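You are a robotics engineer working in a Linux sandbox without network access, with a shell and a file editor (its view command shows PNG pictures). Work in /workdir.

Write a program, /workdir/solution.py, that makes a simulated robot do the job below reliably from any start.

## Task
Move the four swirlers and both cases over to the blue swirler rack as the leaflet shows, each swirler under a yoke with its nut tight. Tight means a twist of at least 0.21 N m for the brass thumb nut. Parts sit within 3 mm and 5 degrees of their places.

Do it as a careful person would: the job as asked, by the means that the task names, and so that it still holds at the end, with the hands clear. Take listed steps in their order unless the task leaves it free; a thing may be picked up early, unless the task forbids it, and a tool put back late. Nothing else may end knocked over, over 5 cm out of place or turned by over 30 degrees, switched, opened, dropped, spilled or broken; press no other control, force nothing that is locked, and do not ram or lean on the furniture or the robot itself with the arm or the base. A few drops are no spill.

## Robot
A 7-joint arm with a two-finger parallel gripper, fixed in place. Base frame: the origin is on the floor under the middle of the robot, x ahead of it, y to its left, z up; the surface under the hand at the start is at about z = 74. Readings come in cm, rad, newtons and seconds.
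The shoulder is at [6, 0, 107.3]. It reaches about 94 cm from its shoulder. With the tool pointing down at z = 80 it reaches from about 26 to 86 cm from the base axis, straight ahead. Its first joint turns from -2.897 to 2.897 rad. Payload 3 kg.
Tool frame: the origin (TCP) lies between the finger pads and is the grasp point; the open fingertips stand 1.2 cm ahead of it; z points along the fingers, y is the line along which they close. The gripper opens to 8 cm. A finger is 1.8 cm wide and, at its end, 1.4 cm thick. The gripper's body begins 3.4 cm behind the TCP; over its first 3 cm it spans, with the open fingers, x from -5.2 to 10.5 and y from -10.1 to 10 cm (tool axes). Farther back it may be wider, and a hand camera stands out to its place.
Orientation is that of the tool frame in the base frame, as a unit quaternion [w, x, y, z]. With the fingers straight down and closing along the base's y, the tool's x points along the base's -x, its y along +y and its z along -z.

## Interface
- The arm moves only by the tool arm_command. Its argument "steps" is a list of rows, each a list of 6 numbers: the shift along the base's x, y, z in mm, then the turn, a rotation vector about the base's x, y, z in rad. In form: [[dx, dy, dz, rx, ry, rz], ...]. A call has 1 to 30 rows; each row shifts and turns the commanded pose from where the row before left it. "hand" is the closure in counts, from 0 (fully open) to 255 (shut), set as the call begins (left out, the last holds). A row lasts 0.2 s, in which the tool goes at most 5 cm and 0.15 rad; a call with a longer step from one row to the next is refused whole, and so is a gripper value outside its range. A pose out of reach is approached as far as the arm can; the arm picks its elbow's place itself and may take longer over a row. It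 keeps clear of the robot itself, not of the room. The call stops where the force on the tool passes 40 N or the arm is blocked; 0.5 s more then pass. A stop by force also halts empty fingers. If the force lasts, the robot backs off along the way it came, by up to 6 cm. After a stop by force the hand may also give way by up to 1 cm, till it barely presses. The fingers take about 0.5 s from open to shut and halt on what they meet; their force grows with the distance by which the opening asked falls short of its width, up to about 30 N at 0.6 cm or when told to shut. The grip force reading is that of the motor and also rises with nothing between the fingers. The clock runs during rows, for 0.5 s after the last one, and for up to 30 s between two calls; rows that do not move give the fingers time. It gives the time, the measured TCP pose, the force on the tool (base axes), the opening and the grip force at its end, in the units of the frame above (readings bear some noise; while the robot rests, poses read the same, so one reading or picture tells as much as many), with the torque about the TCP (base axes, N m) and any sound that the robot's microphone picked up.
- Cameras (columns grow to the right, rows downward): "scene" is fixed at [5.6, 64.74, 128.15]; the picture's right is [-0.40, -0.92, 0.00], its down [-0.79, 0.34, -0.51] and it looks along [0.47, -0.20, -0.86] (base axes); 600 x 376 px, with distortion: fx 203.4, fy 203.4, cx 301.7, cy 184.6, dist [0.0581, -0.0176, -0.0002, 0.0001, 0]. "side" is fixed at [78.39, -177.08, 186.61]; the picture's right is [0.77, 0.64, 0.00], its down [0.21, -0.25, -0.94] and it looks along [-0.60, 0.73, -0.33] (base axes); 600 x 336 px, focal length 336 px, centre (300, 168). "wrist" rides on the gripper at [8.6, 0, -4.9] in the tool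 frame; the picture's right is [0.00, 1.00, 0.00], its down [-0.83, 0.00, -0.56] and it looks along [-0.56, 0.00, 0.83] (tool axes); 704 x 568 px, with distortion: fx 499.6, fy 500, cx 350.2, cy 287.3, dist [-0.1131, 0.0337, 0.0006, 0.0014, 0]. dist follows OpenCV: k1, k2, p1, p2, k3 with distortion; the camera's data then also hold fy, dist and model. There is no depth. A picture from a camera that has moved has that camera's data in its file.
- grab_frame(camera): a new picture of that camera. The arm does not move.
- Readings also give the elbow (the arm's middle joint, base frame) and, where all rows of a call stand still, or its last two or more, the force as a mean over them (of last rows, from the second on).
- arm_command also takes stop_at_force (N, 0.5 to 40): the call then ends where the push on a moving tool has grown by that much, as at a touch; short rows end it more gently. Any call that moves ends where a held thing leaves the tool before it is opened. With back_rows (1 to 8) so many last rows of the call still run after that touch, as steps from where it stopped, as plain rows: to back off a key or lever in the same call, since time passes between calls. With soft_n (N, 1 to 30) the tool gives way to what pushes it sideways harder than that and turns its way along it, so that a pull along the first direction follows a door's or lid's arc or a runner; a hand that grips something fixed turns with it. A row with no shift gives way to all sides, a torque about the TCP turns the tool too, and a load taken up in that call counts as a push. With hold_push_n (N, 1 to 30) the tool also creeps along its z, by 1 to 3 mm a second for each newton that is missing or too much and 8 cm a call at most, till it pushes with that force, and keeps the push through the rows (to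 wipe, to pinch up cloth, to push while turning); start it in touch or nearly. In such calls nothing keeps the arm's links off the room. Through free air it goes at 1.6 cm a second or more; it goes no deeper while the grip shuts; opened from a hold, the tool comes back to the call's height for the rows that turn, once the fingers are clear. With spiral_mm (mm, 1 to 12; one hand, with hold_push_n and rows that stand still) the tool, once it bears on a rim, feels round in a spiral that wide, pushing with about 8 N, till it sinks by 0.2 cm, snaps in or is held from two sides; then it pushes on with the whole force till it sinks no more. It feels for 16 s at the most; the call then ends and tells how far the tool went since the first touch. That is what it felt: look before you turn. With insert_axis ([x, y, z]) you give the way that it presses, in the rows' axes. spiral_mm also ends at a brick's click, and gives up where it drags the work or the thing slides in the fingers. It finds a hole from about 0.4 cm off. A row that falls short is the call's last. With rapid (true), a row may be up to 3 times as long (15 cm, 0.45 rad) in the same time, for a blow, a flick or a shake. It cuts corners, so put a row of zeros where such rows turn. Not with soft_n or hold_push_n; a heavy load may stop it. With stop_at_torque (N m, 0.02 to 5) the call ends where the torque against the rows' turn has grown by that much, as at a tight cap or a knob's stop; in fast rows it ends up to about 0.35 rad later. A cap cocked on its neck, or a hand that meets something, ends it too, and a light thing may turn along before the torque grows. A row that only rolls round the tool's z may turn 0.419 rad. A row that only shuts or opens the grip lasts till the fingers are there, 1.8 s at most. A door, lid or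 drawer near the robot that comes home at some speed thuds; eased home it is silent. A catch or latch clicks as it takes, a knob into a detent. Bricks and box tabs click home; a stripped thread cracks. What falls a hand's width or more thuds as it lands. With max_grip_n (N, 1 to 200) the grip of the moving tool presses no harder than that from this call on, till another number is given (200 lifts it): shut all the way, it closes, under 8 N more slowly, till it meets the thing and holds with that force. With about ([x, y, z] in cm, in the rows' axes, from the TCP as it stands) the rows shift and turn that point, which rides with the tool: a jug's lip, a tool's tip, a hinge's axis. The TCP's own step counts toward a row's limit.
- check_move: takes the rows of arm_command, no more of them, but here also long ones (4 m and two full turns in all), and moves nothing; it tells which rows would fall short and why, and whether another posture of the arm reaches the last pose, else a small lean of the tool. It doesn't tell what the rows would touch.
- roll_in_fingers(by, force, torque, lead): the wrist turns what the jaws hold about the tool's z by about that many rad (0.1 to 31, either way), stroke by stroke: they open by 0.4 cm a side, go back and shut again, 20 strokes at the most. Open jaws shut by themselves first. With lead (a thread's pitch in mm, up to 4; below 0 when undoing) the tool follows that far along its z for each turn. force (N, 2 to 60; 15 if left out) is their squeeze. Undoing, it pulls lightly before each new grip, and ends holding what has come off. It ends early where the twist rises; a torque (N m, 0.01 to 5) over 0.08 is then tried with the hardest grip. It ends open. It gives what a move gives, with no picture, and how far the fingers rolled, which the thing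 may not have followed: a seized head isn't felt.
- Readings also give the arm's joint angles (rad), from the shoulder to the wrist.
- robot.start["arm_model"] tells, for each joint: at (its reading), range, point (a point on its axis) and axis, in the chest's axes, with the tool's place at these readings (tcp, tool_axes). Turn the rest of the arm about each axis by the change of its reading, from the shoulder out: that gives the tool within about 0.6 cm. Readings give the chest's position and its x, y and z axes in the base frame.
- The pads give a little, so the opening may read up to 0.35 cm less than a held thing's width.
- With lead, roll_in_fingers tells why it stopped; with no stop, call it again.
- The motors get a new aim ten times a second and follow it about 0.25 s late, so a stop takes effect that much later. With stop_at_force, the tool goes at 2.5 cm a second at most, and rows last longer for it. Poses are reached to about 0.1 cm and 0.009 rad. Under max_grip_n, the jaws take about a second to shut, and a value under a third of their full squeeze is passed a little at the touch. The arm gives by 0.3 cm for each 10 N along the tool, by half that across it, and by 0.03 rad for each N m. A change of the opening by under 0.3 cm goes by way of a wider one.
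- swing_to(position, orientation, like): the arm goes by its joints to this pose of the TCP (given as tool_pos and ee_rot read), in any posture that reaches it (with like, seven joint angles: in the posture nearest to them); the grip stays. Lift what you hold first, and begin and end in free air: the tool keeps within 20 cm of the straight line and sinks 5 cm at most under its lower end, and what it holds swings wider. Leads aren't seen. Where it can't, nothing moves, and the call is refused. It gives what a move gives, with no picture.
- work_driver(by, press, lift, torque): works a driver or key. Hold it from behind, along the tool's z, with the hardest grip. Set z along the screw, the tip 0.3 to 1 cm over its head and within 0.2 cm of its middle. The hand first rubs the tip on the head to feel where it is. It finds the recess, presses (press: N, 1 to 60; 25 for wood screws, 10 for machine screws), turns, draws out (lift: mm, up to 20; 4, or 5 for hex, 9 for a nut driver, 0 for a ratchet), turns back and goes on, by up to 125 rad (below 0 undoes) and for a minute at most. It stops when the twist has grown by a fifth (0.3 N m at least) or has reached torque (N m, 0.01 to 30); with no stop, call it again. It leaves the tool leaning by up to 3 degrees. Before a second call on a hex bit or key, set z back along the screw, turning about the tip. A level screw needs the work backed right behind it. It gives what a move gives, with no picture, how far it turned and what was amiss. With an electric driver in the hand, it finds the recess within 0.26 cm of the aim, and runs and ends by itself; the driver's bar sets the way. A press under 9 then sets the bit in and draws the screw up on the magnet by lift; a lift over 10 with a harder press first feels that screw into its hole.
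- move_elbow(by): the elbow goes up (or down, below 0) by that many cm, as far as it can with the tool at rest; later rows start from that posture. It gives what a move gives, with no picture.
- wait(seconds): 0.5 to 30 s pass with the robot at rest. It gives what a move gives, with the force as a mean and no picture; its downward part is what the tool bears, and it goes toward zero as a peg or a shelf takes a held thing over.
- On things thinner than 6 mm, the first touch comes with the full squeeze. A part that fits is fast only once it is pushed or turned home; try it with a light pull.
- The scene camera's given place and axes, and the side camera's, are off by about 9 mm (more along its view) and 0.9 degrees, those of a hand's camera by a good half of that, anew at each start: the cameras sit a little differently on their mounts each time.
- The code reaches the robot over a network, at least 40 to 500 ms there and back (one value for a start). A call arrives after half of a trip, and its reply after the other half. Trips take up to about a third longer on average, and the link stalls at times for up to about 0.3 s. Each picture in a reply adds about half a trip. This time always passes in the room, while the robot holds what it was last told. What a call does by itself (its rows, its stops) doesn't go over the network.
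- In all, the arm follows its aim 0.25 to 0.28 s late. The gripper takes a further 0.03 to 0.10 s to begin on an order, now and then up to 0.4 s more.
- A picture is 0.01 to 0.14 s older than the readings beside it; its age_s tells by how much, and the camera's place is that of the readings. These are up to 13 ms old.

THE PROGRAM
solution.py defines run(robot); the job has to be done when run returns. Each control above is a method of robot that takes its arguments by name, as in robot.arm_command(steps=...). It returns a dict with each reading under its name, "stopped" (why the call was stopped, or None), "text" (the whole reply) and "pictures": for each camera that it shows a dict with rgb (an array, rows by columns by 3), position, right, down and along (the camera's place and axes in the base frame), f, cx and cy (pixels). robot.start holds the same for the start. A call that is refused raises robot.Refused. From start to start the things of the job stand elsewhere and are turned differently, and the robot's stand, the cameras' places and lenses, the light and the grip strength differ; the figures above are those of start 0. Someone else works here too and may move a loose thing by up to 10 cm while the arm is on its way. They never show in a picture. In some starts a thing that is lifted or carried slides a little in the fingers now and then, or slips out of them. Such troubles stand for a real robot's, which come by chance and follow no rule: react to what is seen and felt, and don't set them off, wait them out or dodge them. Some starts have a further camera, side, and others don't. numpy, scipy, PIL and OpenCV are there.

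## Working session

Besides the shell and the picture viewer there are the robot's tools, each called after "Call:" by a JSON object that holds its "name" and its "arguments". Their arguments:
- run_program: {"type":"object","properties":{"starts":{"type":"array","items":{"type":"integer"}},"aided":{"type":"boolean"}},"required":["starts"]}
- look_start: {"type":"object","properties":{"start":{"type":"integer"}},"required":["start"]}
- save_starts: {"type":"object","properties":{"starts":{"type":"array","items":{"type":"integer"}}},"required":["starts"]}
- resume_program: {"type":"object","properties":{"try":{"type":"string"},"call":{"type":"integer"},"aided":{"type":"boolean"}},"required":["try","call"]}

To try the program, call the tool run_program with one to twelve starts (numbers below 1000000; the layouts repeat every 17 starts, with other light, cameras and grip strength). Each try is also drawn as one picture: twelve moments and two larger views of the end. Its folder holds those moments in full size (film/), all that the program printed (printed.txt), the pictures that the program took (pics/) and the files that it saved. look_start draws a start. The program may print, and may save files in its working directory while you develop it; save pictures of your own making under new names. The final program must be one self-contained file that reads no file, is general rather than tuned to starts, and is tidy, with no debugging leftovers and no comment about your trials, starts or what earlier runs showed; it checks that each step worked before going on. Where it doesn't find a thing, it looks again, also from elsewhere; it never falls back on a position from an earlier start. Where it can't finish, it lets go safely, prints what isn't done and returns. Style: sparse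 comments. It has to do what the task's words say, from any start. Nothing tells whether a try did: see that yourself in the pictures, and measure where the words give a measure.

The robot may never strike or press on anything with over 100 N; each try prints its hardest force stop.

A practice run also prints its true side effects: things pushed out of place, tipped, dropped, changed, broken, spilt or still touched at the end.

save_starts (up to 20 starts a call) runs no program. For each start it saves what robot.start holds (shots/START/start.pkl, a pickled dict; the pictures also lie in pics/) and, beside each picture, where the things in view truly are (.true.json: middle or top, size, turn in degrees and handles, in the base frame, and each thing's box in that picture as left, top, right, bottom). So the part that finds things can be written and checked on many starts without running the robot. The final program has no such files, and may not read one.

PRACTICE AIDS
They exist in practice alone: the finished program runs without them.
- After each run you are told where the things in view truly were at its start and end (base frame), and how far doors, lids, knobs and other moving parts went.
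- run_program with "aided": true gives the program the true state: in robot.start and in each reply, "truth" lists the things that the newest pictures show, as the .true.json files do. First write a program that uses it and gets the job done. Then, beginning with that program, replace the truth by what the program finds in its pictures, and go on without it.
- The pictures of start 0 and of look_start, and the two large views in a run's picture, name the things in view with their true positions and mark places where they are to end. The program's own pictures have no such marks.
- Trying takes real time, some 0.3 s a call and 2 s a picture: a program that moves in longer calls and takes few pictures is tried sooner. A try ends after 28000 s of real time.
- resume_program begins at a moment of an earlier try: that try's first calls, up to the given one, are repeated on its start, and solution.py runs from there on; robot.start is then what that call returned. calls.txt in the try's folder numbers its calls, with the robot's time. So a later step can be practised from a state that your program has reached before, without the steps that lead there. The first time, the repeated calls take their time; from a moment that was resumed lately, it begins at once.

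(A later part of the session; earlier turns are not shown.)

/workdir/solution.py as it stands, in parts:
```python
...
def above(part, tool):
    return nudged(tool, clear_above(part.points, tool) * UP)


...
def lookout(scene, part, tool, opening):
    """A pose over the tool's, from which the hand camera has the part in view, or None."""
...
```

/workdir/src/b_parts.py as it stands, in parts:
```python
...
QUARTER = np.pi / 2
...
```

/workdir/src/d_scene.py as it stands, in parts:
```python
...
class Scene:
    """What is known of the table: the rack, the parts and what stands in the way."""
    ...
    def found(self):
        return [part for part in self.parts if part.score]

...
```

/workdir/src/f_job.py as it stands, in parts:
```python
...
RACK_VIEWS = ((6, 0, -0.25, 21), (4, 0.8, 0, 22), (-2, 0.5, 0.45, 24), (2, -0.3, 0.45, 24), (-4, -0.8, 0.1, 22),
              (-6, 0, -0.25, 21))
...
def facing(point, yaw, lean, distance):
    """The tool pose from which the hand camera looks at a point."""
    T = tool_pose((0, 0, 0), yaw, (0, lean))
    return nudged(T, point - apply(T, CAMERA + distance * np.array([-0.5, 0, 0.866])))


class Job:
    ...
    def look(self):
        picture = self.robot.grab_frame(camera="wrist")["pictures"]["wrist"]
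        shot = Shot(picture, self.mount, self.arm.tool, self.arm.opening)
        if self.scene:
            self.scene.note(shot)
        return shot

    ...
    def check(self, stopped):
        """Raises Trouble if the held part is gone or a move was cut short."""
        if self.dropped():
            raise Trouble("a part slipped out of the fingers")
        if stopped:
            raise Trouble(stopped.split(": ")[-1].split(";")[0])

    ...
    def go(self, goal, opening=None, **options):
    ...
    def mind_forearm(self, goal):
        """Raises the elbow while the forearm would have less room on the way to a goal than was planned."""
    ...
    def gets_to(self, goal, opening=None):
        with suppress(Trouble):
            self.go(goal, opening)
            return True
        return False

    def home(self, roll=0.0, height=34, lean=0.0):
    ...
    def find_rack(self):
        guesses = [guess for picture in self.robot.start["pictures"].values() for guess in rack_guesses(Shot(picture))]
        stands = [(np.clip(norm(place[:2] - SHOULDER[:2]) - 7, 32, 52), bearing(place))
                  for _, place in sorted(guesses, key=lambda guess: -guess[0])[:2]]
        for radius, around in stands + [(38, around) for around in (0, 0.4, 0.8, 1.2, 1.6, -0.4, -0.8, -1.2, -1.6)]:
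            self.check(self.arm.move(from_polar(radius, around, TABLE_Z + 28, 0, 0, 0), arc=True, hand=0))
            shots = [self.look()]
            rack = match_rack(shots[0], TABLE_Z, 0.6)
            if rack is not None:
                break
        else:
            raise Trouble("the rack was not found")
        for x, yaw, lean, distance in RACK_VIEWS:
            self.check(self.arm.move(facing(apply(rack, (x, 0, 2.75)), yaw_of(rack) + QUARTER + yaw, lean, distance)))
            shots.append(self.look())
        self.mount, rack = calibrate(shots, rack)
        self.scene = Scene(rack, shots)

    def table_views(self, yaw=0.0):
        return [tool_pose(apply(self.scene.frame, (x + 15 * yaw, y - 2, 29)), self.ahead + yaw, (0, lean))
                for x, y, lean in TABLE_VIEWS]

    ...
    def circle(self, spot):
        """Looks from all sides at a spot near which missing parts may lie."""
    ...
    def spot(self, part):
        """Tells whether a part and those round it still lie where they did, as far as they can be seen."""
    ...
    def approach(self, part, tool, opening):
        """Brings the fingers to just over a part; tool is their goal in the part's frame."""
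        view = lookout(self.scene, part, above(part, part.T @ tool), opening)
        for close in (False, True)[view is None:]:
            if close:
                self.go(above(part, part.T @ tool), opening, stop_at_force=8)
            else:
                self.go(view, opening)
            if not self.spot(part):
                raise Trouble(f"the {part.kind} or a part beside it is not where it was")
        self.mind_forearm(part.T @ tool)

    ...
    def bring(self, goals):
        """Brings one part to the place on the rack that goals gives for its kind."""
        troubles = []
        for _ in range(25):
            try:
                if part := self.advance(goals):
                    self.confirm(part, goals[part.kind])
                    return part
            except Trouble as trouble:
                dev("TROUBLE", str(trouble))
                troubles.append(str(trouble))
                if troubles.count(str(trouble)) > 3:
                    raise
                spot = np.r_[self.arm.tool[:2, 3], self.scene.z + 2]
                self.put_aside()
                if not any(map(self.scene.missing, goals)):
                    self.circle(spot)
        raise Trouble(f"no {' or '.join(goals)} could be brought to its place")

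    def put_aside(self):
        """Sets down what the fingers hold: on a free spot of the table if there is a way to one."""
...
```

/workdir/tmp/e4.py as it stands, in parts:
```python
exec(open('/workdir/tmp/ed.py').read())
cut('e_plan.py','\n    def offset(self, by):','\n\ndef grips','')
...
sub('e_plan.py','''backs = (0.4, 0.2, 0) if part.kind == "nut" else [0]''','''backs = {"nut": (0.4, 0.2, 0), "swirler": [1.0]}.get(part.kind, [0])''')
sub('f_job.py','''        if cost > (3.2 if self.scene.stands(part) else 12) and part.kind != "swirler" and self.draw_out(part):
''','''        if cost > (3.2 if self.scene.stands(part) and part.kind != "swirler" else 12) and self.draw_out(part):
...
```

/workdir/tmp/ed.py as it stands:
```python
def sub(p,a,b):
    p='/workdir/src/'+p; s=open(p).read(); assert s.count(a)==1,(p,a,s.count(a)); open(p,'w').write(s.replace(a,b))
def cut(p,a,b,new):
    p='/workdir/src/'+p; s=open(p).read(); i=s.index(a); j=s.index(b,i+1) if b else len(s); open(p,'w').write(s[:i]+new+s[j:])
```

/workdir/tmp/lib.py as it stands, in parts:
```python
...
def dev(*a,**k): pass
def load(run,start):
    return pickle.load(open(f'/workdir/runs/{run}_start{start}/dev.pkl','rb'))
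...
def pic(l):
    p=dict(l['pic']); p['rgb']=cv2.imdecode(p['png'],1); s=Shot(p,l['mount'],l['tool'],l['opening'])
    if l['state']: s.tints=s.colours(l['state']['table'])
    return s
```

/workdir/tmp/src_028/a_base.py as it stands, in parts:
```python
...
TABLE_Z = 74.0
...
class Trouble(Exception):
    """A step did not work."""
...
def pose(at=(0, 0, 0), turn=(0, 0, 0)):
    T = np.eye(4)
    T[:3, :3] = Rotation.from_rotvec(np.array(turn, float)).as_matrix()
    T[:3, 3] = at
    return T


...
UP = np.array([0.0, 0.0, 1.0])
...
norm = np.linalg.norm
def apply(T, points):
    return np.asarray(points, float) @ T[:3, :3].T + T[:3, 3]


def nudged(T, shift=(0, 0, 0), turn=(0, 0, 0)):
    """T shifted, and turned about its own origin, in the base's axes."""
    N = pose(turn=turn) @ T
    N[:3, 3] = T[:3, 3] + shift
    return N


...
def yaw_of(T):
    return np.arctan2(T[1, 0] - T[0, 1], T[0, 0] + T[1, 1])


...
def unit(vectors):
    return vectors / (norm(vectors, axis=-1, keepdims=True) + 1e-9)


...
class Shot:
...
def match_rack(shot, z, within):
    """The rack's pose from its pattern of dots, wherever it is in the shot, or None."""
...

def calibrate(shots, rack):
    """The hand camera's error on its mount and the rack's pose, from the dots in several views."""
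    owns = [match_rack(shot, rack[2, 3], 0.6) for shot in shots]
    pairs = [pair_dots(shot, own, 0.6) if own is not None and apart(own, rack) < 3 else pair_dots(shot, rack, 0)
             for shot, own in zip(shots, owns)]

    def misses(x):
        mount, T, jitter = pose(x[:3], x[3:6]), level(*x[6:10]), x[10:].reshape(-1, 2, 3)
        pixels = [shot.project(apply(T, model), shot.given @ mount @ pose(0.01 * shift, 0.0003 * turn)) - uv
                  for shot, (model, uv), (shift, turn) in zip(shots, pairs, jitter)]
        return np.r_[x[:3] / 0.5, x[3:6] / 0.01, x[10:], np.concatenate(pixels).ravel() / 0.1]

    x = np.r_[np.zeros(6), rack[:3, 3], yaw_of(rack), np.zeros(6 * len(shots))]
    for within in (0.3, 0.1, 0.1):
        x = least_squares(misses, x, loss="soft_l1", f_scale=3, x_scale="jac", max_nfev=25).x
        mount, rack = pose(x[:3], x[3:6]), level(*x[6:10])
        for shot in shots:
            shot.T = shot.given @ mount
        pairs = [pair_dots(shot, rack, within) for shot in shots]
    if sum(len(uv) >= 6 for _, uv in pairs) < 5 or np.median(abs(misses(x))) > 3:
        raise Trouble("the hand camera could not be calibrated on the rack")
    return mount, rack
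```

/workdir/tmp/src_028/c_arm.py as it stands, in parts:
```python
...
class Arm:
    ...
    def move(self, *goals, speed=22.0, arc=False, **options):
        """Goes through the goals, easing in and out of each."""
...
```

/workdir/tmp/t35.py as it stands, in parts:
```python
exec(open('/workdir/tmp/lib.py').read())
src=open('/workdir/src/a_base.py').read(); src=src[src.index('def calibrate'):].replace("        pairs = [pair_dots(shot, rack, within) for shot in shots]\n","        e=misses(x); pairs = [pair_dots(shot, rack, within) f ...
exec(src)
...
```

```bash
cd /workdir && cat > tmp/e5.py <<'E'
exec(open('/workdir/tmp/ed.py').read())
sub('a_base.py','''    for within in (0.3, 0.1, 0.1):
        x = least_squares(misses, x, loss="soft_l1", f_scale=3, x_scale="jac", max_nfev=25).x
''','''    for scale, within in ((100, 0.4), (20, 0.2), (3, 0.1), (3, 0.1)):
        x = least_squares(misses, x, loss="soft_l1", f_scale=scale, x_scale="jac", max_nfev=25).x
''')
sub('a_base.py','''    if sum(len(uv) >= 6 for _, uv in pairs) < 5 or np.median(abs(misses(x))) > 3:
        raise Trouble("the hand camera could not be calibrated on the rack")
    return mount, rack
''','''    sound = sum(len(uv) >= 6 for _, uv in pairs) >= 5 and np.median(abs(misses(x))) < 3 and abs(x[10:]).max() < 12
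    return (mount, rack) if sound else None
''')
sub('a_base.py','from the dots in several views."""','from the dots in several views, or None."""')
cut('f_job.py','''            if rack is not None:
                break
        else:
            raise Trouble("the rack was not found")''','    def table_views','''            if rack is None:
                continue
            for x, yaw, lean, distance in RACK_VIEWS:
                view = facing(apply(rack, (x, 0, 2.75)), yaw_of(rack) + QUARTER + yaw, lean, distance)
                self.check(self.arm.move(view))
                shots.append(self.look())
            if found := calibrate(shots, rack):
                self.mount, self.scene = found[0], Scene(found[1], shots)
                return
            self.check(self.arm.move(nudged(self.arm.aim, 12 * UP)))
        raise Trouble("the rack was not found, or not seen well enough")

''')
E
python3 tmp/e5.py; cat > tmp/t36.py <<'E'
exec(open('/workdir/tmp/lib.py').read())
import multiprocessing as mp
src=open('/workdir/src/a_base.py').read(); src=src[src.index('def calibrate'):].replace("return (mount, rack) if sound else None","return mount,rack,sound,sorted(len(uv) for _,uv in pairs)[2],np.median(abs(misses(x))),abs(x[10:]).max()")
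exec(src)
def one(f):
    D=pickle.load(open(f,'rb'))
    if len(D['pics'])<7 or D['pics'][0]['state']: return None
    n=sum(not l['state'] for l in D['pics']); out=[]
    rg=np.random.default_rng(1)
    for k in range(3):
        S=[pic(l) for l in D['pics'][n-7:n]]
        old=D['pics'][-1]['mount']
        E=np.eye(4) if k==0 else old@pose(1.3*unit(rg.normal(size=3)),0.02*unit(rg.normal(size=3)))
        for s in S: s.given=s.given@E; s.T=s.given
        r0=match_rack(S[0],TABLE_Z,0.6)
        if r0 is None: out.append((9,0,0,0,0)); continue
        m,r,*q=calibrate(S,r0); out.append((norm((E@m-old)[:3,3]),*q))
    return f.split('/')[-2],np.array(out,float)
with mp.Pool(2) as P: R=[r for r in P.map(one,sorted(glob.glob('/workdir/runs/0*/dev.pkl'))) if r]
A=np.array([r[1] for r in R]); print(len(R)); 
for k in range(3): print(np.percentile(A[:,k],[0,50,95,100],axis=0).T.round(3).tolist())
for n,a in R:
    if a[:,0].max()>0.06 or a[:,1].min()<1: print(n,a.tolist())
E
export OMP_NUM_THREADS=1 OPENBLAS_NUM_THREADS=1; time python3 tmp/t36.py
```

```text
84
[[0.0, 0.0, 0.0, 9.0], [0.0, 1.0, 1.0, 1.0], [0.0, 10.0, 11.0, 12.0], [0.0, 0.375, 0.463, 0.479], [0.0, 1.974, 3.091, 5.211]]
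[[0.0, 0.001, 0.001, 9.0], [0.0, 1.0, 1.0, 1.0], [0.0, 10.0, 11.0, 12.0], [0.0, 0.389, 0.483, 0.511], [0.0, 1.964, 3.087, 5.221]]
[[0.0, 0.001, 0.001, 9.0], [0.0, 1.0, 1.0, 1.0], [0.0, 10.0, 11.0, 12.0], [0.0, 0.382, 0.479, 0.506], [0.0, 1.968, 3.091, 5.221]]
016_start1 [[9.0, 0.0, 0.0, 0.0, 0.0], [9.0, 0.0, 0.0, 0.0, 0.0], [9.0, 0.0, 0.0, 0.0, 0.0]]
032_start103 [[0.9181084115164301, 1.0, 10.0, 0.44468002359622005, 1.9765128013457924], [0.9182543231095545, 1.0, 10.0, 0.4609444875443103, 1.9712863144213335], [0.9181032935739978, 1.0, 10.0, 0.45373504385707975, 1.9709930259022124]]
real	1m52.991s
user	3m20.484s
sys	0m5.196s
```

```bash
cd /workdir && cat runs/016_start1/printed.txt | head -3; for f in runs/0{2[0-9],3[0-9]}_*/dev.txt; do awk -v f=$(echo $f | cut -d/ -f2) '/slipped/{s=1} s&&/ plan /{print f, $0; s=0}' $f; done | sed 's/ [0-9]*s c[0-9]* p[0-9]* plan//; s/\[[^]]*\] [0-9.]* |//; s/_start/:/' | awk '{k=$3; a[k]=a[k] "\n  " $0} END{for(k in a) print k a[k]}' | sed 's/\(\.[0-9]\)[0-9]/\1/g; s/ tilt 0$//' | paste -sd' ' | sed 's/   /;/g' | sed 's/ swirler \[/ [/g; s/ yoke \[/ [/g; s/ nut \[/ [/g' | fold -w 3000; ls -d runs/0{2[0-9],3[0-9]}_*/dev.txt | wc -l
```

```text
nut -125.0
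back [(-0.14, -125.0), (-0.22, -124.0), (-0.23, -124.0), (-0.21, -123.0), (-0.12, -121.0), (-0.14, -121.0), (-0.16, -119.0), (-0.12, -118.0), (-0.03, -117.0), (-0.1, -116.0), (-0.07, -115.0), (-0.03, -114.0)]
fwd [(0.15, -116.0), (0.14, -119.0), (0.24, -121.0), (0.26, -123.0), (0.33, -125.0), (0.18, -126.0), (0.11, -126.0), (0.11, -126.0), (0.16, -126.0), (0.1, -126.0), (0.12, -127.0), (0.21, -127.0), (0.28, -127.0), (0.25, -127.0), (0.18, -127.0), (0.22, -128.0), (0.12, -128.0), (0.12, -128.0)]
target;031:102 0.9  target case [27.3 5.6 1.8] yoke;025:69 0.1  [32.9 -9.3 0.5];027:89 1.3  [-7.4 -11.5 0.5];029:219 0.0  [-7.1 -14.4 0.5];030:103 0.9  [-5.9 -12.3 0.5];030:106 0.8  [18.2 -12.1 1.0] tilt 16;030:110 0.4  [-11.1 -12.7 0.5];031:102 0.0  [10.4 -14.1 0.5] nut;025:74 8.1  [38.8 -0.5 0.8] tilt 179;025:74 0.6  [-2.2 -9.6 0.8];029:207 0.0  [24.5 -0.6 0.8];029:219 0.1  [11.5 -13.7 0.8];030:106 0.0  [24.8 -1.2 0.8] pin;027:89 0.8  pin case [-8.4 -11.3 1.8];027:96 0.9  pin case [34.9 -4.8 1.8];030:103 1.1  pin case [27.4 9.3 1.8];031:102 0.9  pin case [17.4 -13.7 1.8] swirler;025:70 1.4  [-33.2 0.9 2.4] tilt 90;027:71 1.1  [-1.5 -0.0 5.0] tilt 64;027:71 0.0  [-24.8 5.5 3.0];027:99 0.0  [-32.3 -9.9 3.0];027:99 1.2  [-12.7 2.5 5.3] tilt 54;029:213 0.0  [-27.5 2.6 3.0];029:219 0.3  [-23.2 -2.4 3.7] tilt 22;029:219 0.0  [-31.7 22.2 3.0];030:215 0.0  [-10.2 0.0 4.5];031:102 0.0  [-22.1 -8.4 3.0];031:102 2.2  [-15.4 2.7 4.8] tilt 69;032:102 0.0  [-22.9 -6.8 3.0];032:102 0.0  [-35.8 -17.5 3.0];032:102 0.0  [-24.3 -11.2 3.0]
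46
```

```bash
cd /workdir && cat > tmp/e6.py <<'E'
exec(open('/workdir/tmp/ed.py').read())
sub('f_job.py','''                self.put_aside()
                if not any(map(self.scene.missing, goals)):
                    self.circle(spot)
''','''                with suppress(Trouble):
                    self.put_aside()
                    if not any(map(self.scene.missing, goals)):
                        self.circle(spot)
''')
cut('f_job.py','''        view = lookout(self.scene, part, above(part, part.T @ tool), opening)
''','''        self.mind_forearm(part.T @ tool)''','''        def look_from(stand, **options):
            self.go(stand, opening, **options)
            if not self.spot(part):
                raise Trouble(f"the {part.kind} or a part beside it is not where it was")

        view = lookout(self.scene, part, above(part, part.T @ tool), opening)
        if view is not None:
            look_from(view)
        look_from(above(part, part.T @ tool), stop_at_force=8)
''')
E
python3 tmp/e6.py && ./build.sh final && grep -c 'dev\b' solution.py; awk 'length>120' solution.py; python3 -c "import solution" && cp solution.py tmp/final_033.py && cp -r src tmp/src_033
```

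```text
1796 solution.py
0
```

Call:
{"name": "run_program", "arguments": {"starts": [306,307,308,309,310,311,312,313,314,315,316,317]}}

```text
start 306: the program ran to its end; ended at 487 s after 275 calls; force stops 0; side effects: none; picture: runs/033_start306/film.png
truly, at the start (base frame, cm): small swirler middle [15.0, 66.4, 77.1], turned -44.0 degrees; neck yoke middle [2.0, 63.6, 74.5], turned 23.0 degrees; small swirler middle [-2.4, 55.1, 77.1], turned -164.0 degrees; neck yoke middle [24.7, 32.9, 74.5], turned 45.0 degrees; small swirler middle [24.3, 74.1, 77.1], turned 8.0 degrees; neck yoke middle [33.2, 24.0, 74.5], turned 143.0 degrees; small swirler middle [8.7, 53.0, 77.1], turned 69.0 degrees; neck yoke middle [39.5, 18.0, 74.5], turned 120.0 degrees; pin case middle [56.4, 11.8, 75.9], turned -146.0 degrees; target case middle [62.3, 27.6, 75.9], turned -54.0 degrees; brass thumb nut middle [47.2, 15.6, 74.8], turned -101.0 degrees; brass thumb nut middle [55.2, 22.1, 74.8], turned -78.0 degrees; brass thumb nut middle [45.5, 9.7, 74.8], turned 103.0 degrees; blue swirler rack middle [35.4, 42.1, 77.4], turned -45.0 degrees; leaflet middle [49.4, 56.2, 91.3], turned -45.0 degrees
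truly, at the end (base frame, cm): small swirler middle [32.9, 44.6, 78.6], turned -78.0 degrees; neck yoke middle [33.0, 44.5, 79.0], turned -45.0 degrees; small swirler middle [37.8, 39.7, 78.6], turned 152.0 degrees; neck yoke middle [28.1, 49.3, 79.0], turned -45.0 degrees; small swirler middle [28.1, 49.4, 78.6], turned -39.0 degrees; neck yoke middle [42.6, 34.9, 79.0], turned 135.0 degrees; small swirler middle [42.6, 34.9, 78.6], turned 23.0 degrees; neck yoke middle [37.7, 39.7, 79.0], turned 135.0 degrees; pin case middle [56.4, 11.8, 75.9], turned -146.0 degrees; target case middle [62.3, 27.6, 75.9], turned -54.0 degrees; brass thumb nut middle [74.0, 40.1, 74.8], turned 40.0 degrees; brass thumb nut middle [47.2, 15.6, 74.8], turned -101.0 degrees; brass thumb nut middle [55.2, 22.1, 74.8], turned -78.0 degrees; brass thumb nut middle [48.3, 30.9, 76.3], turned 117.0 degrees; blue swirler rack middle [35.4, 42.1, 77.4], turned -45.0 degrees; leaflet middle [49.4, 56.2, 91.3], turned -45.0 degrees
Stopped: the nut is out of the hand's reach. Not done: nut 1, nut 2, nut 3, nut 4, case 1, case 2, the last check.

start 307: the program ran to its end; ended at 1039 s after 685 calls; force stops 0; side effects: none; picture: runs/033_start307/film.png
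truly, at the start (base frame, cm): small swirler middle [48.4, 42.7, 77.1], turned 78.0 degrees; neck yoke middle [39.5, 32.1, 74.5], turned 155.0 degrees; small swirler middle [59.8, 36.4, 77.1], turned -132.0 degrees; neck yoke middle [43.1, 16.9, 74.5], turned 9.0 degrees; small swirler middle [71.1, 41.9, 77.1], turned -163.0 degrees; neck yoke middle [43.6, 2.0, 74.5], turned 10.0 degrees; small swirler middle [39.1, 47.0, 77.1], turned -66.0 degrees; neck yoke middle [45.8, -23.8, 74.5], turned -32.0 degrees; pin case middle [69.8, -18.6, 75.9], turned 44.0 degrees; target case middle [67.2, -29.4, 75.9], turned 136.0 degrees; brass thumb nut middle [35.8, 5.4, 74.8], turned -110.0 degrees; brass thumb nut middle [57.7, -17.0, 74.8], turned 151.0 degrees; brass thumb nut middle [39.8, -9.2, 74.8], turned -82.0 degrees; brass thumb nut middle [36.2, -20.3, 74.8], turned -136.0 degrees; blue swirler rack middle [54.8, 9.8, 77.4], turned -90.0 degrees; leaflet middle [74.7, 9.8, 91.3], turned -90.0 degrees
truly, at the end (base frame, cm): small swirler middle [54.8, 6.6, 78.6], turned 32.0 degrees; neck yoke middle [54.8, 6.6, 79.0], turned 90.0 degrees; small swirler middle [54.8, 13.4, 78.6], turned -132.0 degrees; neck yoke middle [54.8, 13.4, 79.0], turned -90.0 degrees; small swirler middle [54.8, 20.2, 78.6], turned 175.0 degrees; neck yoke middle [54.8, 20.2, 79.0], turned 90.0 degrees; small swirler middle [54.8, -0.2, 78.6], turned -109.0 degrees; neck yoke middle [54.8, -0.2, 79.0], turned -90.0 degrees; pin case middle [54.7, 27.2, 77.4], turned 90.0 degrees; target case middle [54.7, -7.2, 77.4], turned 90.0 degrees; brass thumb nut middle [60.0, -0.2, 80.3], turned -125.0 degrees; brass thumb nut middle [59.9, 20.2, 80.3], turned -180.0 degrees; brass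 thumb nut middle [60.0, 13.4, 80.3], turned -59.0 degrees; brass thumb nut middle [60.0, 6.6, 80.3], turned -120.0 degrees; leaflet middle [74.7, 9.8, 91.3], turned -90.0 degrees; blue swirler rack middle [54.8, 10.0, 77.4], turned -90.0 degrees
All parts are in their places and the nuts are tight.

start 308: the program ran to its end; ended at 1191 s after 654 calls; force stops 0; side effects: none; picture: runs/033_start308/film.png
truly, at the start (base frame, cm): small swirler middle [22.7, 56.8, 77.1], turned -157.0 degrees; neck yoke middle [26.6, 31.3, 74.5], turned -151.0 degrees; small swirler middle [13.1, 63.3, 77.1], turned 77.0 degrees; neck yoke middle [32.8, 37.1, 74.5], turned -133.0 degrees; small swirler middle [33.9, 63.2, 77.1], turned 73.0 degrees; neck yoke middle [38.7, 25.7, 74.5], turned -22.0 degrees; small swirler middle [29.3, 70.2, 77.1], turned 170.0 degrees; neck yoke middle [52.7, 13.5, 74.5], turned 46.0 degrees; pin case middle [68.7, 11.1, 75.9], turned -86.0 degrees; target case middle [79.7, 30.1, 75.9], turned -108.0 degrees; brass thumb nut middle [69.4, 26.1, 74.8], turned -46.0 degrees; brass thumb nut middle [63.6, 3.6, 74.8], turned 154.0 degrees; brass thumb nut middle [45.1, 13.3, 74.8], turned 135.0 degrees; brass thumb nut middle [60.3, -2.0, 74.8], turned 1.0 degrees; blue swirler rack middle [46.0, 38.6, 77.4], turned -45.0 degrees
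truly, at the end (base frame, cm): small swirler middle [53.0, 31.5, 78.6], turned 157.0 degrees; neck yoke middle [53.1, 31.4, 79.0], turned 135.0 degrees; small swirler middle [48.2, 36.3, 78.6], turned 33.0 degrees; neck yoke middle [38.7, 45.9, 79.0], turned -45.0 degrees; small swirler middle [43.5, 41.1, 78.6], turned 79.0 degrees; neck yoke middle [48.2, 36.3, 79.0], turned -45.0 degrees; small swirler middle [38.7, 45.9, 78.6], turned 147.0 degrees; neck yoke middle [43.4, 41.1, 79.0], turned 135.0 degrees; pin case middle [33.8, 51.0, 77.4], turned -44.0 degrees; target case middle [58.0, 26.5, 77.4], turned 135.0 degrees; brass thumb nut middle [42.4, 49.6, 80.3], turned -57.0 degrees; brass thumb nut middle [47.2, 44.8, 80.3], turned 161.0 degrees; brass thumb nut middle [56.8, 35.2, 80.3], turned 143.0 degrees; brass thumb nut middle [52.0, 40.0, 80.3], turned 33.0 degrees; blue swirler rack middle [45.9, 38.7, 77.4], turned -45.0 degrees; leaflet middle [60.0, 52.7, 91.3], turned -45.0 degrees
All parts are in their places and the nuts are tight.

start 309: the program ran to its end; ended at 1025 s after 671 calls; force stops 0; side effects: none; picture: runs/033_start309/film.png
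truly, at the start (base frame, cm): small swirler middle [12.0, 64.2, 77.1], turned -50.0 degrees; neck yoke middle [9.6, 56.0, 74.5], turned 33.0 degrees; small swirler middle [18.9, 72.6, 77.1], turned 91.0 degrees; neck yoke middle [19.9, 44.2, 74.5], turned 98.0 degrees; small swirler middle [23.9, 80.7, 77.1], turned 62.0 degrees; neck yoke middle [29.1, 33.7, 74.5], turned 62.0 degrees; small swirler middle [9.1, 74.9, 77.1], turned 9.0 degrees; neck yoke middle [43.0, 22.9, 74.5], turned 43.0 degrees; pin case middle [48.8, 25.9, 75.9], turned -130.0 degrees; target case middle [68.2, 37.4, 75.9], turned -91.0 degrees; brass thumb nut middle [56.6, 18.5, 74.8], turned 68.0 degrees; brass thumb nut middle [52.3, 31.5, 74.8], turned 12.0 degrees; brass thumb nut middle [36.4, 21.3, 74.8], turned -179.0 degrees; blue swirler rack middle [35.4, 49.2, 77.4], turned -45.0 degrees; leaflet middle [49.4, 63.3, 91.3], turned -45.0 degrees
truly, at the end (base frame, cm): small swirler middle [42.3, 42.1, 78.6], turned -96.0 degrees; neck yoke middle [32.7, 51.7, 79.0], turned -45.0 degrees; small swirler middle [37.5, 46.9, 78.6], turned 91.0 degrees; neck yoke middle [37.5, 47.0, 79.0], turned 135.0 degrees; small swirler middle [27.9, 56.5, 78.6], turned 62.0 degrees; neck yoke middle [42.2, 42.1, 79.0], turned 135.0 degrees; small swirler middle [32.7, 51.7, 78.6], turned -13.0 degrees; neck yoke middle [27.9, 56.5, 79.0], turned -45.0 degrees; pin case middle [22.9, 61.4, 77.4], turned -45.0 degrees; target case middle [47.2, 37.2, 77.4], turned -44.0 degrees; brass thumb nut middle [41.1, 50.6, 80.3], turned 99.0 degrees; brass thumb nut middle [36.3, 55.4, 80.3], turned 20.0 degrees; brass thumb nut middle [46.0, 45.8, 80.3], turned -170.0 degrees; brass thumb nut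 middle [31.5, 60.2, 80.3], turned 23.0 degrees; blue swirler rack middle [35.1, 49.3, 77.4], turned -45.0 degrees; leaflet middle [49.4, 63.3, 91.3], turned -45.0 degrees
All parts are in their places and the nuts are tight.

start 310: the program ran to its end; ended at 1054 s after 669 calls; force stops 0; side effects: none; picture: runs/033_start310/film.png
truly, at the start (base frame, cm): small swirler middle [27.8, 86.0, 77.1], turned 95.0 degrees; neck yoke middle [13.4, 52.3, 74.5], turned 23.0 degrees; small swirler middle [2.6, 60.2, 77.1], turned -19.0 degrees; neck yoke middle [25.4, 42.8, 74.5], turned 52.0 degrees; small swirler middle [30.8, 73.6, 77.1], turned 69.0 degrees; neck yoke middle [35.4, 31.1, 74.5], turned 44.0 degrees; small swirler middle [18.6, 65.5, 77.1], turned 86.0 degrees; neck yoke middle [47.4, 22.1, 74.5], turned 39.0 degrees; pin case middle [67.3, 38.2, 75.9], turned 145.0 degrees; target case middle [75.2, 31.2, 75.9], turned -51.0 degrees; brass thumb nut middle [40.7, 20.8, 74.8], turned 127.0 degrees; brass thumb nut middle [53.2, 9.8, 74.8], turned 118.0 degrees; brass thumb nut middle [61.8, 30.0, 74.8], turned -159.0 degrees; brass thumb nut middle [56.4, 15.1, 74.8], turned 19.0 degrees
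truly, at the end (base frame, cm): small swirler middle [31.7, 53.3, 78.6], turned 28.0 degrees; neck yoke middle [41.5, 43.8, 79.0], turned -45.0 degrees; small swirler middle [46.2, 39.1, 78.6], turned -63.0 degrees; neck yoke middle [36.6, 48.5, 79.0], turned -44.0 degrees; small swirler middle [36.5, 48.5, 78.6], turned 137.0 degrees; neck yoke middle [31.7, 53.3, 79.0], turned -44.0 degrees; small swirler middle [41.4, 43.8, 78.6], turned 45.0 degrees; neck yoke middle [46.3, 39.1, 79.0], turned 135.0 degrees; pin case middle [26.7, 58.2, 77.4], turned 136.0 degrees; target case middle [51.3, 34.1, 77.4], turned -44.0 degrees; brass thumb nut middle [49.9, 42.8, 80.3], turned 135.0 degrees; brass thumb nut middle [45.1, 47.5, 80.3], turned 148.0 degrees; brass thumb nut middle [35.3, 57.0, 80.3], turned -152.0 degrees; brass thumb nut middle [40.2, 52.3, 80.3], turned 51.0 degrees; blue swirler rack middle [39.0, 46.2, 77.4], turned -44.0 degrees; leaflet middle [52.9, 59.7, 91.3], turned -45.0 degrees
All parts are in their places and the nuts are tight.

start 311: the program ran to its end; ended at 1297 s after 654 calls; force stops 0; side effects: none; picture: runs/033_start311/film.png
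truly, at the start (base frame, cm): small swirler middle [19.5, 78.2, 77.1], turned -107.0 degrees; neck yoke middle [0.1, 58.0, 74.5], turned -164.0 degrees; small swirler middle [5.1, 70.4, 77.1], turned -14.0 degrees; neck yoke middle [21.1, 39.1, 74.5], turned 52.0 degrees; small swirler middle [9.9, 63.8, 77.1], turned -115.0 degrees; neck yoke middle [28.6, 27.2, 74.5], turned 88.0 degrees; small swirler middle [15.2, 69.4, 77.1], turned -139.0 degrees; neck yoke middle [37.8, 16.7, 74.5], turned -132.0 degrees; pin case middle [51.0, 19.7, 75.9], turned -41.0 degrees; target case middle [54.3, 29.8, 75.9], turned -56.0 degrees; brass thumb nut middle [69.6, 26.5, 74.8], turned -55.0 degrees; brass thumb nut middle [58.5, 17.7, 74.8], turned -126.0 degrees; brass thumb nut middle [65.7, 41.1, 74.8], turned -108.0 degrees; brass thumb nut middle [39.6, 22.3, 74.8], turned 131.0 degrees; blue swirler rack middle [31.8, 45.7, 77.4], turned -45.0 degrees; leaflet middle [45.9, 59.7, 91.3], turned -45.0 degrees
truly, at the end (base frame, cm): small swirler middle [24.6, 53.0, 78.6], turned -152.0 degrees; neck yoke middle [29.4, 48.2, 79.0], turned 135.0 degrees; small swirler middle [29.5, 48.2, 78.6], turned -35.0 degrees; neck yoke middle [24.7, 53.1, 79.0], turned -45.0 degrees; small swirler middle [39.0, 38.6, 78.6], turned -158.0 degrees; neck yoke middle [39.0, 38.6, 79.0], turned 135.0 degrees; small swirler middle [34.3, 43.4, 78.6], turned -138.0 degrees; neck yoke middle [34.2, 43.4, 79.0], turned -45.0 degrees; pin case middle [19.6, 58.0, 77.4], turned -44.0 degrees; target case middle [44.0, 33.6, 77.4], turned -45.0 degrees; brass thumb nut middle [33.1, 51.9, 80.3], turned -24.0 degrees; brass thumb nut middle [37.9, 47.1, 80.3], turned -76.0 degrees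; brass thumb nut middle [28.3, 56.7, 80.3], turned 115.0 degrees; brass thumb nut middle [42.7, 42.3, 80.3], turned 138.0 degrees; blue swirler rack middle [31.8, 45.8, 77.4], turned -45.0 degrees; leaflet middle [45.9, 59.7, 91.3], turned -45.0 degrees
All parts are in their places and the nuts are tight.

start 312: the program ran to its end; ended at 1148 s after 673 calls; force stops 0; side effects: none; picture: runs/033_start312/film.png
truly, at the start (base frame, cm): small swirler middle [27.9, 41.0, 77.1], turned 63.0 degrees; neck yoke middle [9.0, 53.9, 74.5], turned -91.0 degrees; small swirler middle [17.3, 60.0, 77.1], turned 149.0 degrees; neck yoke middle [23.2, 34.4, 74.5], turned -137.0 degrees; small swirler middle [25.4, 63.1, 77.1], turned -5.0 degrees; neck yoke middle [37.6, 31.4, 74.5], turned 44.0 degrees; small swirler middle [27.1, 82.0, 77.1], turned 115.0 degrees; neck yoke middle [50.7, 11.5, 74.5], turned 52.0 degrees; pin case middle [62.3, 16.2, 75.9], turned -45.0 degrees; target case middle [81.7, 29.8, 75.9], turned 40.0 degrees; brass thumb nut middle [57.0, 20.3, 74.8], turned 21.0 degrees; brass thumb nut middle [66.5, 12.0, 74.8], turned -113.0 degrees; brass thumb nut middle [67.1, 24.8, 74.8], turned -122.0 degrees; brass thumb nut middle [40.2, 20.0, 74.8], turned -169.0 degrees; blue swirler rack middle [42.4, 42.1, 77.4], turned -45.0 degrees; leaflet middle [56.5, 56.2, 91.3], turned -45.0 degrees
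truly, at the end (base frame, cm): small swirler middle [49.4, 35.1, 78.6], turned 42.0 degrees; neck yoke middle [39.8, 44.7, 79.0], turned -45.0 degrees; small swirler middle [44.6, 39.9, 78.6], turned 126.0 degrees; neck yoke middle [49.4, 35.1, 79.0], turned 135.0 degrees; small swirler middle [39.8, 44.7, 78.6], turned -27.0 degrees; neck yoke middle [35.0, 49.4, 79.0], turned 136.0 degrees; small swirler middle [35.0, 49.4, 78.6], turned 94.0 degrees; neck yoke middle [44.6, 39.9, 79.0], turned 135.0 degrees; pin case middle [30.0, 54.3, 77.4], turned -45.0 degrees; target case middle [54.5, 30.1, 77.4], turned 135.0 degrees; brass thumb nut middle [48.3, 43.5, 80.3], turned 76.0 degrees; brass thumb nut middle [43.5, 48.3, 80.3], turned -34.0 degrees; brass thumb nut middle [38.7, 53.1, 80.3], turned -113.0 degrees; brass thumb nut middle [53.1, 38.7, 80.3], turned 161.0 degrees; blue swirler rack middle [42.2, 42.2, 77.4], turned -45.0 degrees; leaflet middle [56.5, 56.2, 91.3], turned -45.0 degrees
All parts are in their places and the nuts are tight.

start 313: the program ran to its end; ended at 1026 s after 682 calls; force stops 0; side effects: none; picture: runs/033_start313/film.png
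truly, at the start (base frame, cm): small swirler middle [33.2, 82.0, 77.1], turned 0.0 degrees; neck yoke middle [14.1, 64.0, 74.5], turned -149.0 degrees; small swirler middle [33.5, 68.9, 77.1], turned -158.0 degrees; neck yoke middle [30.9, 46.4, 74.5], turned 46.0 degrees; small swirler middle [22.3, 53.3, 77.1], turned 46.0 degrees; neck yoke middle [42.8, 35.6, 74.5], turned 67.0 degrees; small swirler middle [22.4, 67.0, 77.1], turned -29.0 degrees; neck yoke middle [51.7, 26.4, 74.5], turned 136.0 degrees; pin case middle [83.0, 25.7, 75.9], turned 131.0 degrees; target case middle [65.6, 25.0, 75.9], turned -148.0 degrees; brass thumb nut middle [81.9, 42.0, 74.8], turned -132.0 degrees; brass thumb nut middle [56.3, 20.6, 74.8], turned 111.0 degrees; brass thumb nut middle [76.0, 29.8, 74.8], turned 164.0 degrees; brass thumb nut middle [72.6, 21.3, 74.8], turned -95.0 degrees; blue swirler rack middle [49.5, 49.2, 77.4], turned -45.0 degrees
truly, at the end (base frame, cm): small swirler middle [42.1, 56.5, 78.6], turned -23.0 degrees; neck yoke middle [42.1, 56.5, 79.0], turned 135.0 degrees; small swirler middle [47.0, 51.8, 78.6], turned -178.0 degrees; neck yoke middle [51.7, 47.0, 79.0], turned 135.0 degrees; small swirler middle [56.6, 42.2, 78.6], turned 0.0 degrees; neck yoke middle [56.5, 42.2, 79.0], turned 135.0 degrees; small swirler middle [51.8, 47.0, 78.6], turned -51.0 degrees; neck yoke middle [47.0, 51.8, 79.0], turned 136.0 degrees; pin case middle [37.1, 61.5, 77.4], turned 135.0 degrees; target case middle [61.6, 37.2, 77.4], turned 135.0 degrees; brass thumb nut middle [45.8, 60.2, 80.3], turned -130.0 degrees; brass thumb nut middle [60.3, 45.9, 80.3], turned 121.0 degrees; brass thumb nut middle [50.6, 55.4, 80.3], turned -163.0 degrees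; brass thumb nut middle [55.4, 50.6, 80.3], turned -86.0 degrees; blue swirler rack middle [49.3, 49.3, 77.4], turned -45.0 degrees
All parts are in their places and the nuts are tight.

start 314: the program ran to its end; ended at 1013 s after 664 calls; force stops 0; side effects: none; picture: runs/033_start314/film.png
truly, at the start (base frame, cm): small swirler middle [19.0, 70.8, 77.1], turned -81.0 degrees; neck yoke middle [10.1, 45.8, 74.5], turned -136.0 degrees; small swirler middle [8.1, 75.4, 77.1], turned -7.0 degrees; neck yoke middle [17.3, 49.2, 74.5], turned 60.0 degrees; small swirler middle [5.3, 65.0, 77.1], turned -159.0 degrees; neck yoke middle [28.8, 37.4, 74.5], turned -115.0 degrees; small swirler middle [24.8, 82.5, 77.1], turned -106.0 degrees; neck yoke middle [39.7, 24.3, 74.5], turned 36.0 degrees; pin case middle [57.2, 21.0, 75.9], turned -32.0 degrees; target case middle [64.5, 31.8, 75.9], turned -65.0 degrees; brass thumb nut middle [71.3, 40.3, 74.8], turned 163.0 degrees; brass thumb nut middle [56.7, 33.7, 74.8], turned 143.0 degrees; brass thumb nut middle [47.8, 25.7, 74.8], turned -10.0 degrees; brass thumb nut middle [50.0, 12.8, 74.8], turned 101.0 degrees; blue swirler rack middle [35.4, 49.2, 77.4], turned -45.0 degrees; leaflet middle [49.4, 63.3, 91.3], turned -45.0 degrees
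truly, at the end (base frame, cm): small swirler middle [37.8, 47.0, 78.6], turned -103.0 degrees; neck yoke middle [37.8, 46.9, 79.0], turned 135.0 degrees; small swirler middle [33.0, 51.8, 78.6], turned -30.0 degrees; neck yoke middle [33.0, 51.8, 79.0], turned -45.0 degrees; small swirler middle [42.6, 42.1, 78.6], turned 157.0 degrees; neck yoke middle [28.2, 56.6, 79.0], turned 135.0 degrees; small swirler middle [28.2, 56.6, 78.6], turned -86.0 degrees; neck yoke middle [42.7, 42.1, 79.0], turned 135.0 degrees; pin case middle [23.3, 61.5, 77.4], turned -45.0 degrees; target case middle [47.5, 37.1, 77.4], turned -45.0 degrees; brass thumb nut middle [31.9, 60.3, 80.3], turned 126.0 degrees; brass thumb nut middle [36.7, 55.5, 80.3], turned -118.0 degrees; brass thumb nut middle [41.5, 50.6, 80.3], turned 20.0 degrees; brass thumb nut middle [46.3, 45.8, 80.3], turned 109.0 degrees; blue swirler rack middle [35.4, 49.4, 77.4], turned -45.0 degrees; leaflet middle [49.4, 63.3, 91.3], turned -45.0 degrees
All parts are in their places and the nuts are tight.

start 315: the program ran to its end; ended at 984 s after 642 calls; force stops 0; side effects: none; picture: runs/033_start315/film.png
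truly, at the start (base frame, cm): small swirler middle [15.7, 74.5, 77.1], turned 58.0 degrees; neck yoke middle [5.0, 58.3, 74.5], turned 29.0 degrees; small swirler middle [4.1, 74.7, 77.1], turned 92.0 degrees; neck yoke middle [18.5, 48.2, 74.5], turned 49.0 degrees; small swirler middle [26.1, 80.6, 77.1], turned -23.0 degrees; neck yoke middle [30.9, 34.3, 74.5], turned -132.0 degrees; small swirler middle [11.4, 67.1, 77.1], turned 41.0 degrees; neck yoke middle [42.2, 19.5, 74.5], turned 40.0 degrees; pin case middle [61.1, 24.2, 75.9], turned -162.0 degrees; target case middle [74.2, 41.7, 75.9], turned 103.0 degrees; brass thumb nut middle [50.6, 12.2, 74.8], turned -4.0 degrees; brass thumb nut middle [50.8, 25.6, 74.8], turned -40.0 degrees; brass thumb nut middle [57.3, 34.6, 74.8], turned 101.0 degrees; brass thumb nut middle [54.7, 18.0, 74.8], turned 31.0 degrees; blue swirler rack middle [35.4, 49.2, 77.4], turned -45.0 degrees
truly, at the end (base frame, cm): small swirler middle [32.7, 51.9, 78.6], turned 37.0 degrees; neck yoke middle [32.8, 52.0, 79.0], turned -45.0 degrees; small swirler middle [37.5, 47.2, 78.6], turned 48.0 degrees; neck yoke middle [37.6, 47.2, 79.0], turned 135.0 degrees; small swirler middle [27.9, 56.7, 78.6], turned 1.0 degrees; neck yoke middle [27.9, 56.7, 79.0], turned 135.0 degrees; small swirler middle [42.3, 42.4, 78.6], turned -1.0 degrees; neck yoke middle [42.3, 42.4, 79.0], turned 135.0 degrees; pin case middle [23.0, 61.7, 77.4], turned -44.0 degrees; target case middle [47.3, 37.4, 77.4], turned 136.0 degrees; brass thumb nut middle [46.0, 46.0, 80.3], turned 6.0 degrees; brass thumb nut middle [41.2, 50.8, 80.3], turned -32.0 degrees; brass thumb nut middle [31.6, 60.4, 80.3], turned 88.0 degrees; brass thumb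 nut middle [36.4, 55.6, 80.3], turned 61.0 degrees; blue swirler rack middle [35.1, 49.5, 77.4], turned -45.0 degrees; leaflet middle [49.5, 63.8, 91.3], turned -45.0 degrees
All parts are in their places and the nuts are tight.

start 316: the program ran to its end; ended at 1152 s after 670 calls; force stops 0; side effects: none; picture: runs/033_start316/film.png
truly, at the start (base frame, cm): small swirler middle [12.2, 49.8, 77.1], turned -54.0 degrees; neck yoke middle [6.6, 43.3, 74.5], turned 29.0 degrees; small swirler middle [16.0, 57.2, 77.1], turned 76.0 degrees; neck yoke middle [16.3, 32.4, 74.5], turned 64.0 degrees; small swirler middle [20.1, 65.7, 77.1], turned -166.0 degrees; neck yoke middle [28.1, 22.5, 74.5], turned -157.0 degrees; small swirler middle [6.7, 61.9, 77.1], turned -66.0 degrees; neck yoke middle [41.1, 9.9, 74.5], turned 42.0 degrees; pin case middle [56.1, 6.5, 75.9], turned -40.0 degrees; target case middle [63.1, 12.8, 75.9], turned -100.0 degrees; brass thumb nut middle [47.8, 11.5, 74.8], turned -41.0 degrees; brass thumb nut middle [54.3, 17.7, 74.8], turned -16.0 degrees; brass thumb nut middle [71.5, 32.4, 74.8], turned 71.0 degrees; brass thumb nut middle [64.7, 26.4, 74.8], turned 165.0 degrees; blue swirler rack middle [35.4, 35.1, 77.4], turned -45.0 degrees; leaflet middle [49.4, 49.1, 91.3], turned -45.0 degrees
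truly, at the end (base frame, cm): small swirler middle [42.2, 28.1, 78.6], turned -99.0 degrees; neck yoke middle [27.8, 42.4, 79.0], turned -45.0 degrees; small swirler middle [37.4, 32.8, 78.6], turned 32.0 degrees; neck yoke middle [37.4, 32.8, 79.0], turned -45.0 degrees; small swirler middle [27.7, 42.4, 78.6], turned 171.0 degrees; neck yoke middle [42.2, 28.1, 79.0], turned 135.0 degrees; small swirler middle [32.6, 37.6, 78.6], turned -112.0 degrees; neck yoke middle [32.6, 37.6, 79.0], turned 136.0 degrees; pin case middle [22.7, 47.2, 77.4], turned -45.0 degrees; target case middle [47.1, 23.1, 77.4], turned -45.0 degrees; brass thumb nut middle [45.8, 31.8, 80.3], turned -10.0 degrees; brass thumb nut middle [41.0, 36.5, 80.3], turned 57.0 degrees; brass thumb nut middle [31.3, 46.1, 80.3], turned -58.0 degrees; brass thumb nut middle [36.2, 41.3, 80.3], turned 68.0 degrees; leaflet middle [49.4, 49.1, 91.3], turned -45.0 degrees; blue swirler rack middle [34.9, 35.2, 77.4], turned -45.0 degrees
All parts are in their places and the nuts are tight.

start 317: the program ran to its end; ended at 1112 s after 692 calls; force stops 0; side effects: none; picture: runs/033_start317/film.png
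truly, at the start (base frame, cm): small swirler middle [4.7, 57.2, 77.1], turned -147.0 degrees; neck yoke middle [-6.7, 58.8, 74.5], turned 40.0 degrees; small swirler middle [-5.8, 71.0, 77.1], turned -95.0 degrees; neck yoke middle [12.4, 45.0, 74.5], turned -163.0 degrees; small swirler middle [9.9, 79.7, 77.1], turned 126.0 degrees; neck yoke middle [23.2, 35.5, 74.5], turned 44.0 degrees; small swirler middle [6.6, 66.2, 77.1], turned 28.0 degrees; neck yoke middle [35.2, 26.5, 74.5], turned 41.0 degrees; pin case middle [49.4, 21.6, 75.9], turned 93.0 degrees; target case middle [58.5, 34.4, 75.9], turned -47.0 degrees; brass thumb nut middle [34.3, 16.1, 74.8], turned 103.0 degrees; brass thumb nut middle [42.9, 29.7, 74.8], turned -145.0 degrees; brass thumb nut middle [63.2, 50.3, 74.8], turned 61.0 degrees; brass thumb nut middle [45.2, 15.5, 74.8], turned -35.0 degrees
truly, at the end (base frame, cm): small swirler middle [35.5, 42.1, 78.6], turned 168.0 degrees; neck yoke middle [25.9, 51.8, 79.0], turned -45.0 degrees; small swirler middle [25.9, 51.7, 78.6], turned -117.0 degrees; neck yoke middle [30.7, 46.9, 79.0], turned 134.0 degrees; small swirler middle [21.1, 56.5, 78.6], turned 104.0 degrees; neck yoke middle [21.1, 56.6, 79.0], turned -45.0 degrees; small swirler middle [30.7, 47.0, 78.6], turned 6.0 degrees; neck yoke middle [35.5, 42.2, 79.0], turned -45.0 degrees; pin case middle [16.0, 61.5, 77.4], turned 135.0 degrees; target case middle [40.4, 37.2, 77.4], turned -45.0 degrees; brass thumb nut middle [39.2, 45.8, 80.3], turned 112.0 degrees; brass thumb nut middle [29.5, 55.4, 80.3], turned -92.0 degrees; brass thumb nut middle [24.7, 60.2, 80.3], turned 93.0 degrees; brass thumb nut middle [34.3, 50.6, 80.3], turned -26.0 degrees; blue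 swirler rack middle [28.3, 49.3, 77.4], turned -45.0 degrees; leaflet middle [42.3, 63.3, 91.3], turned -45.0 degrees
All parts are in their places and the nuts are tight.
```

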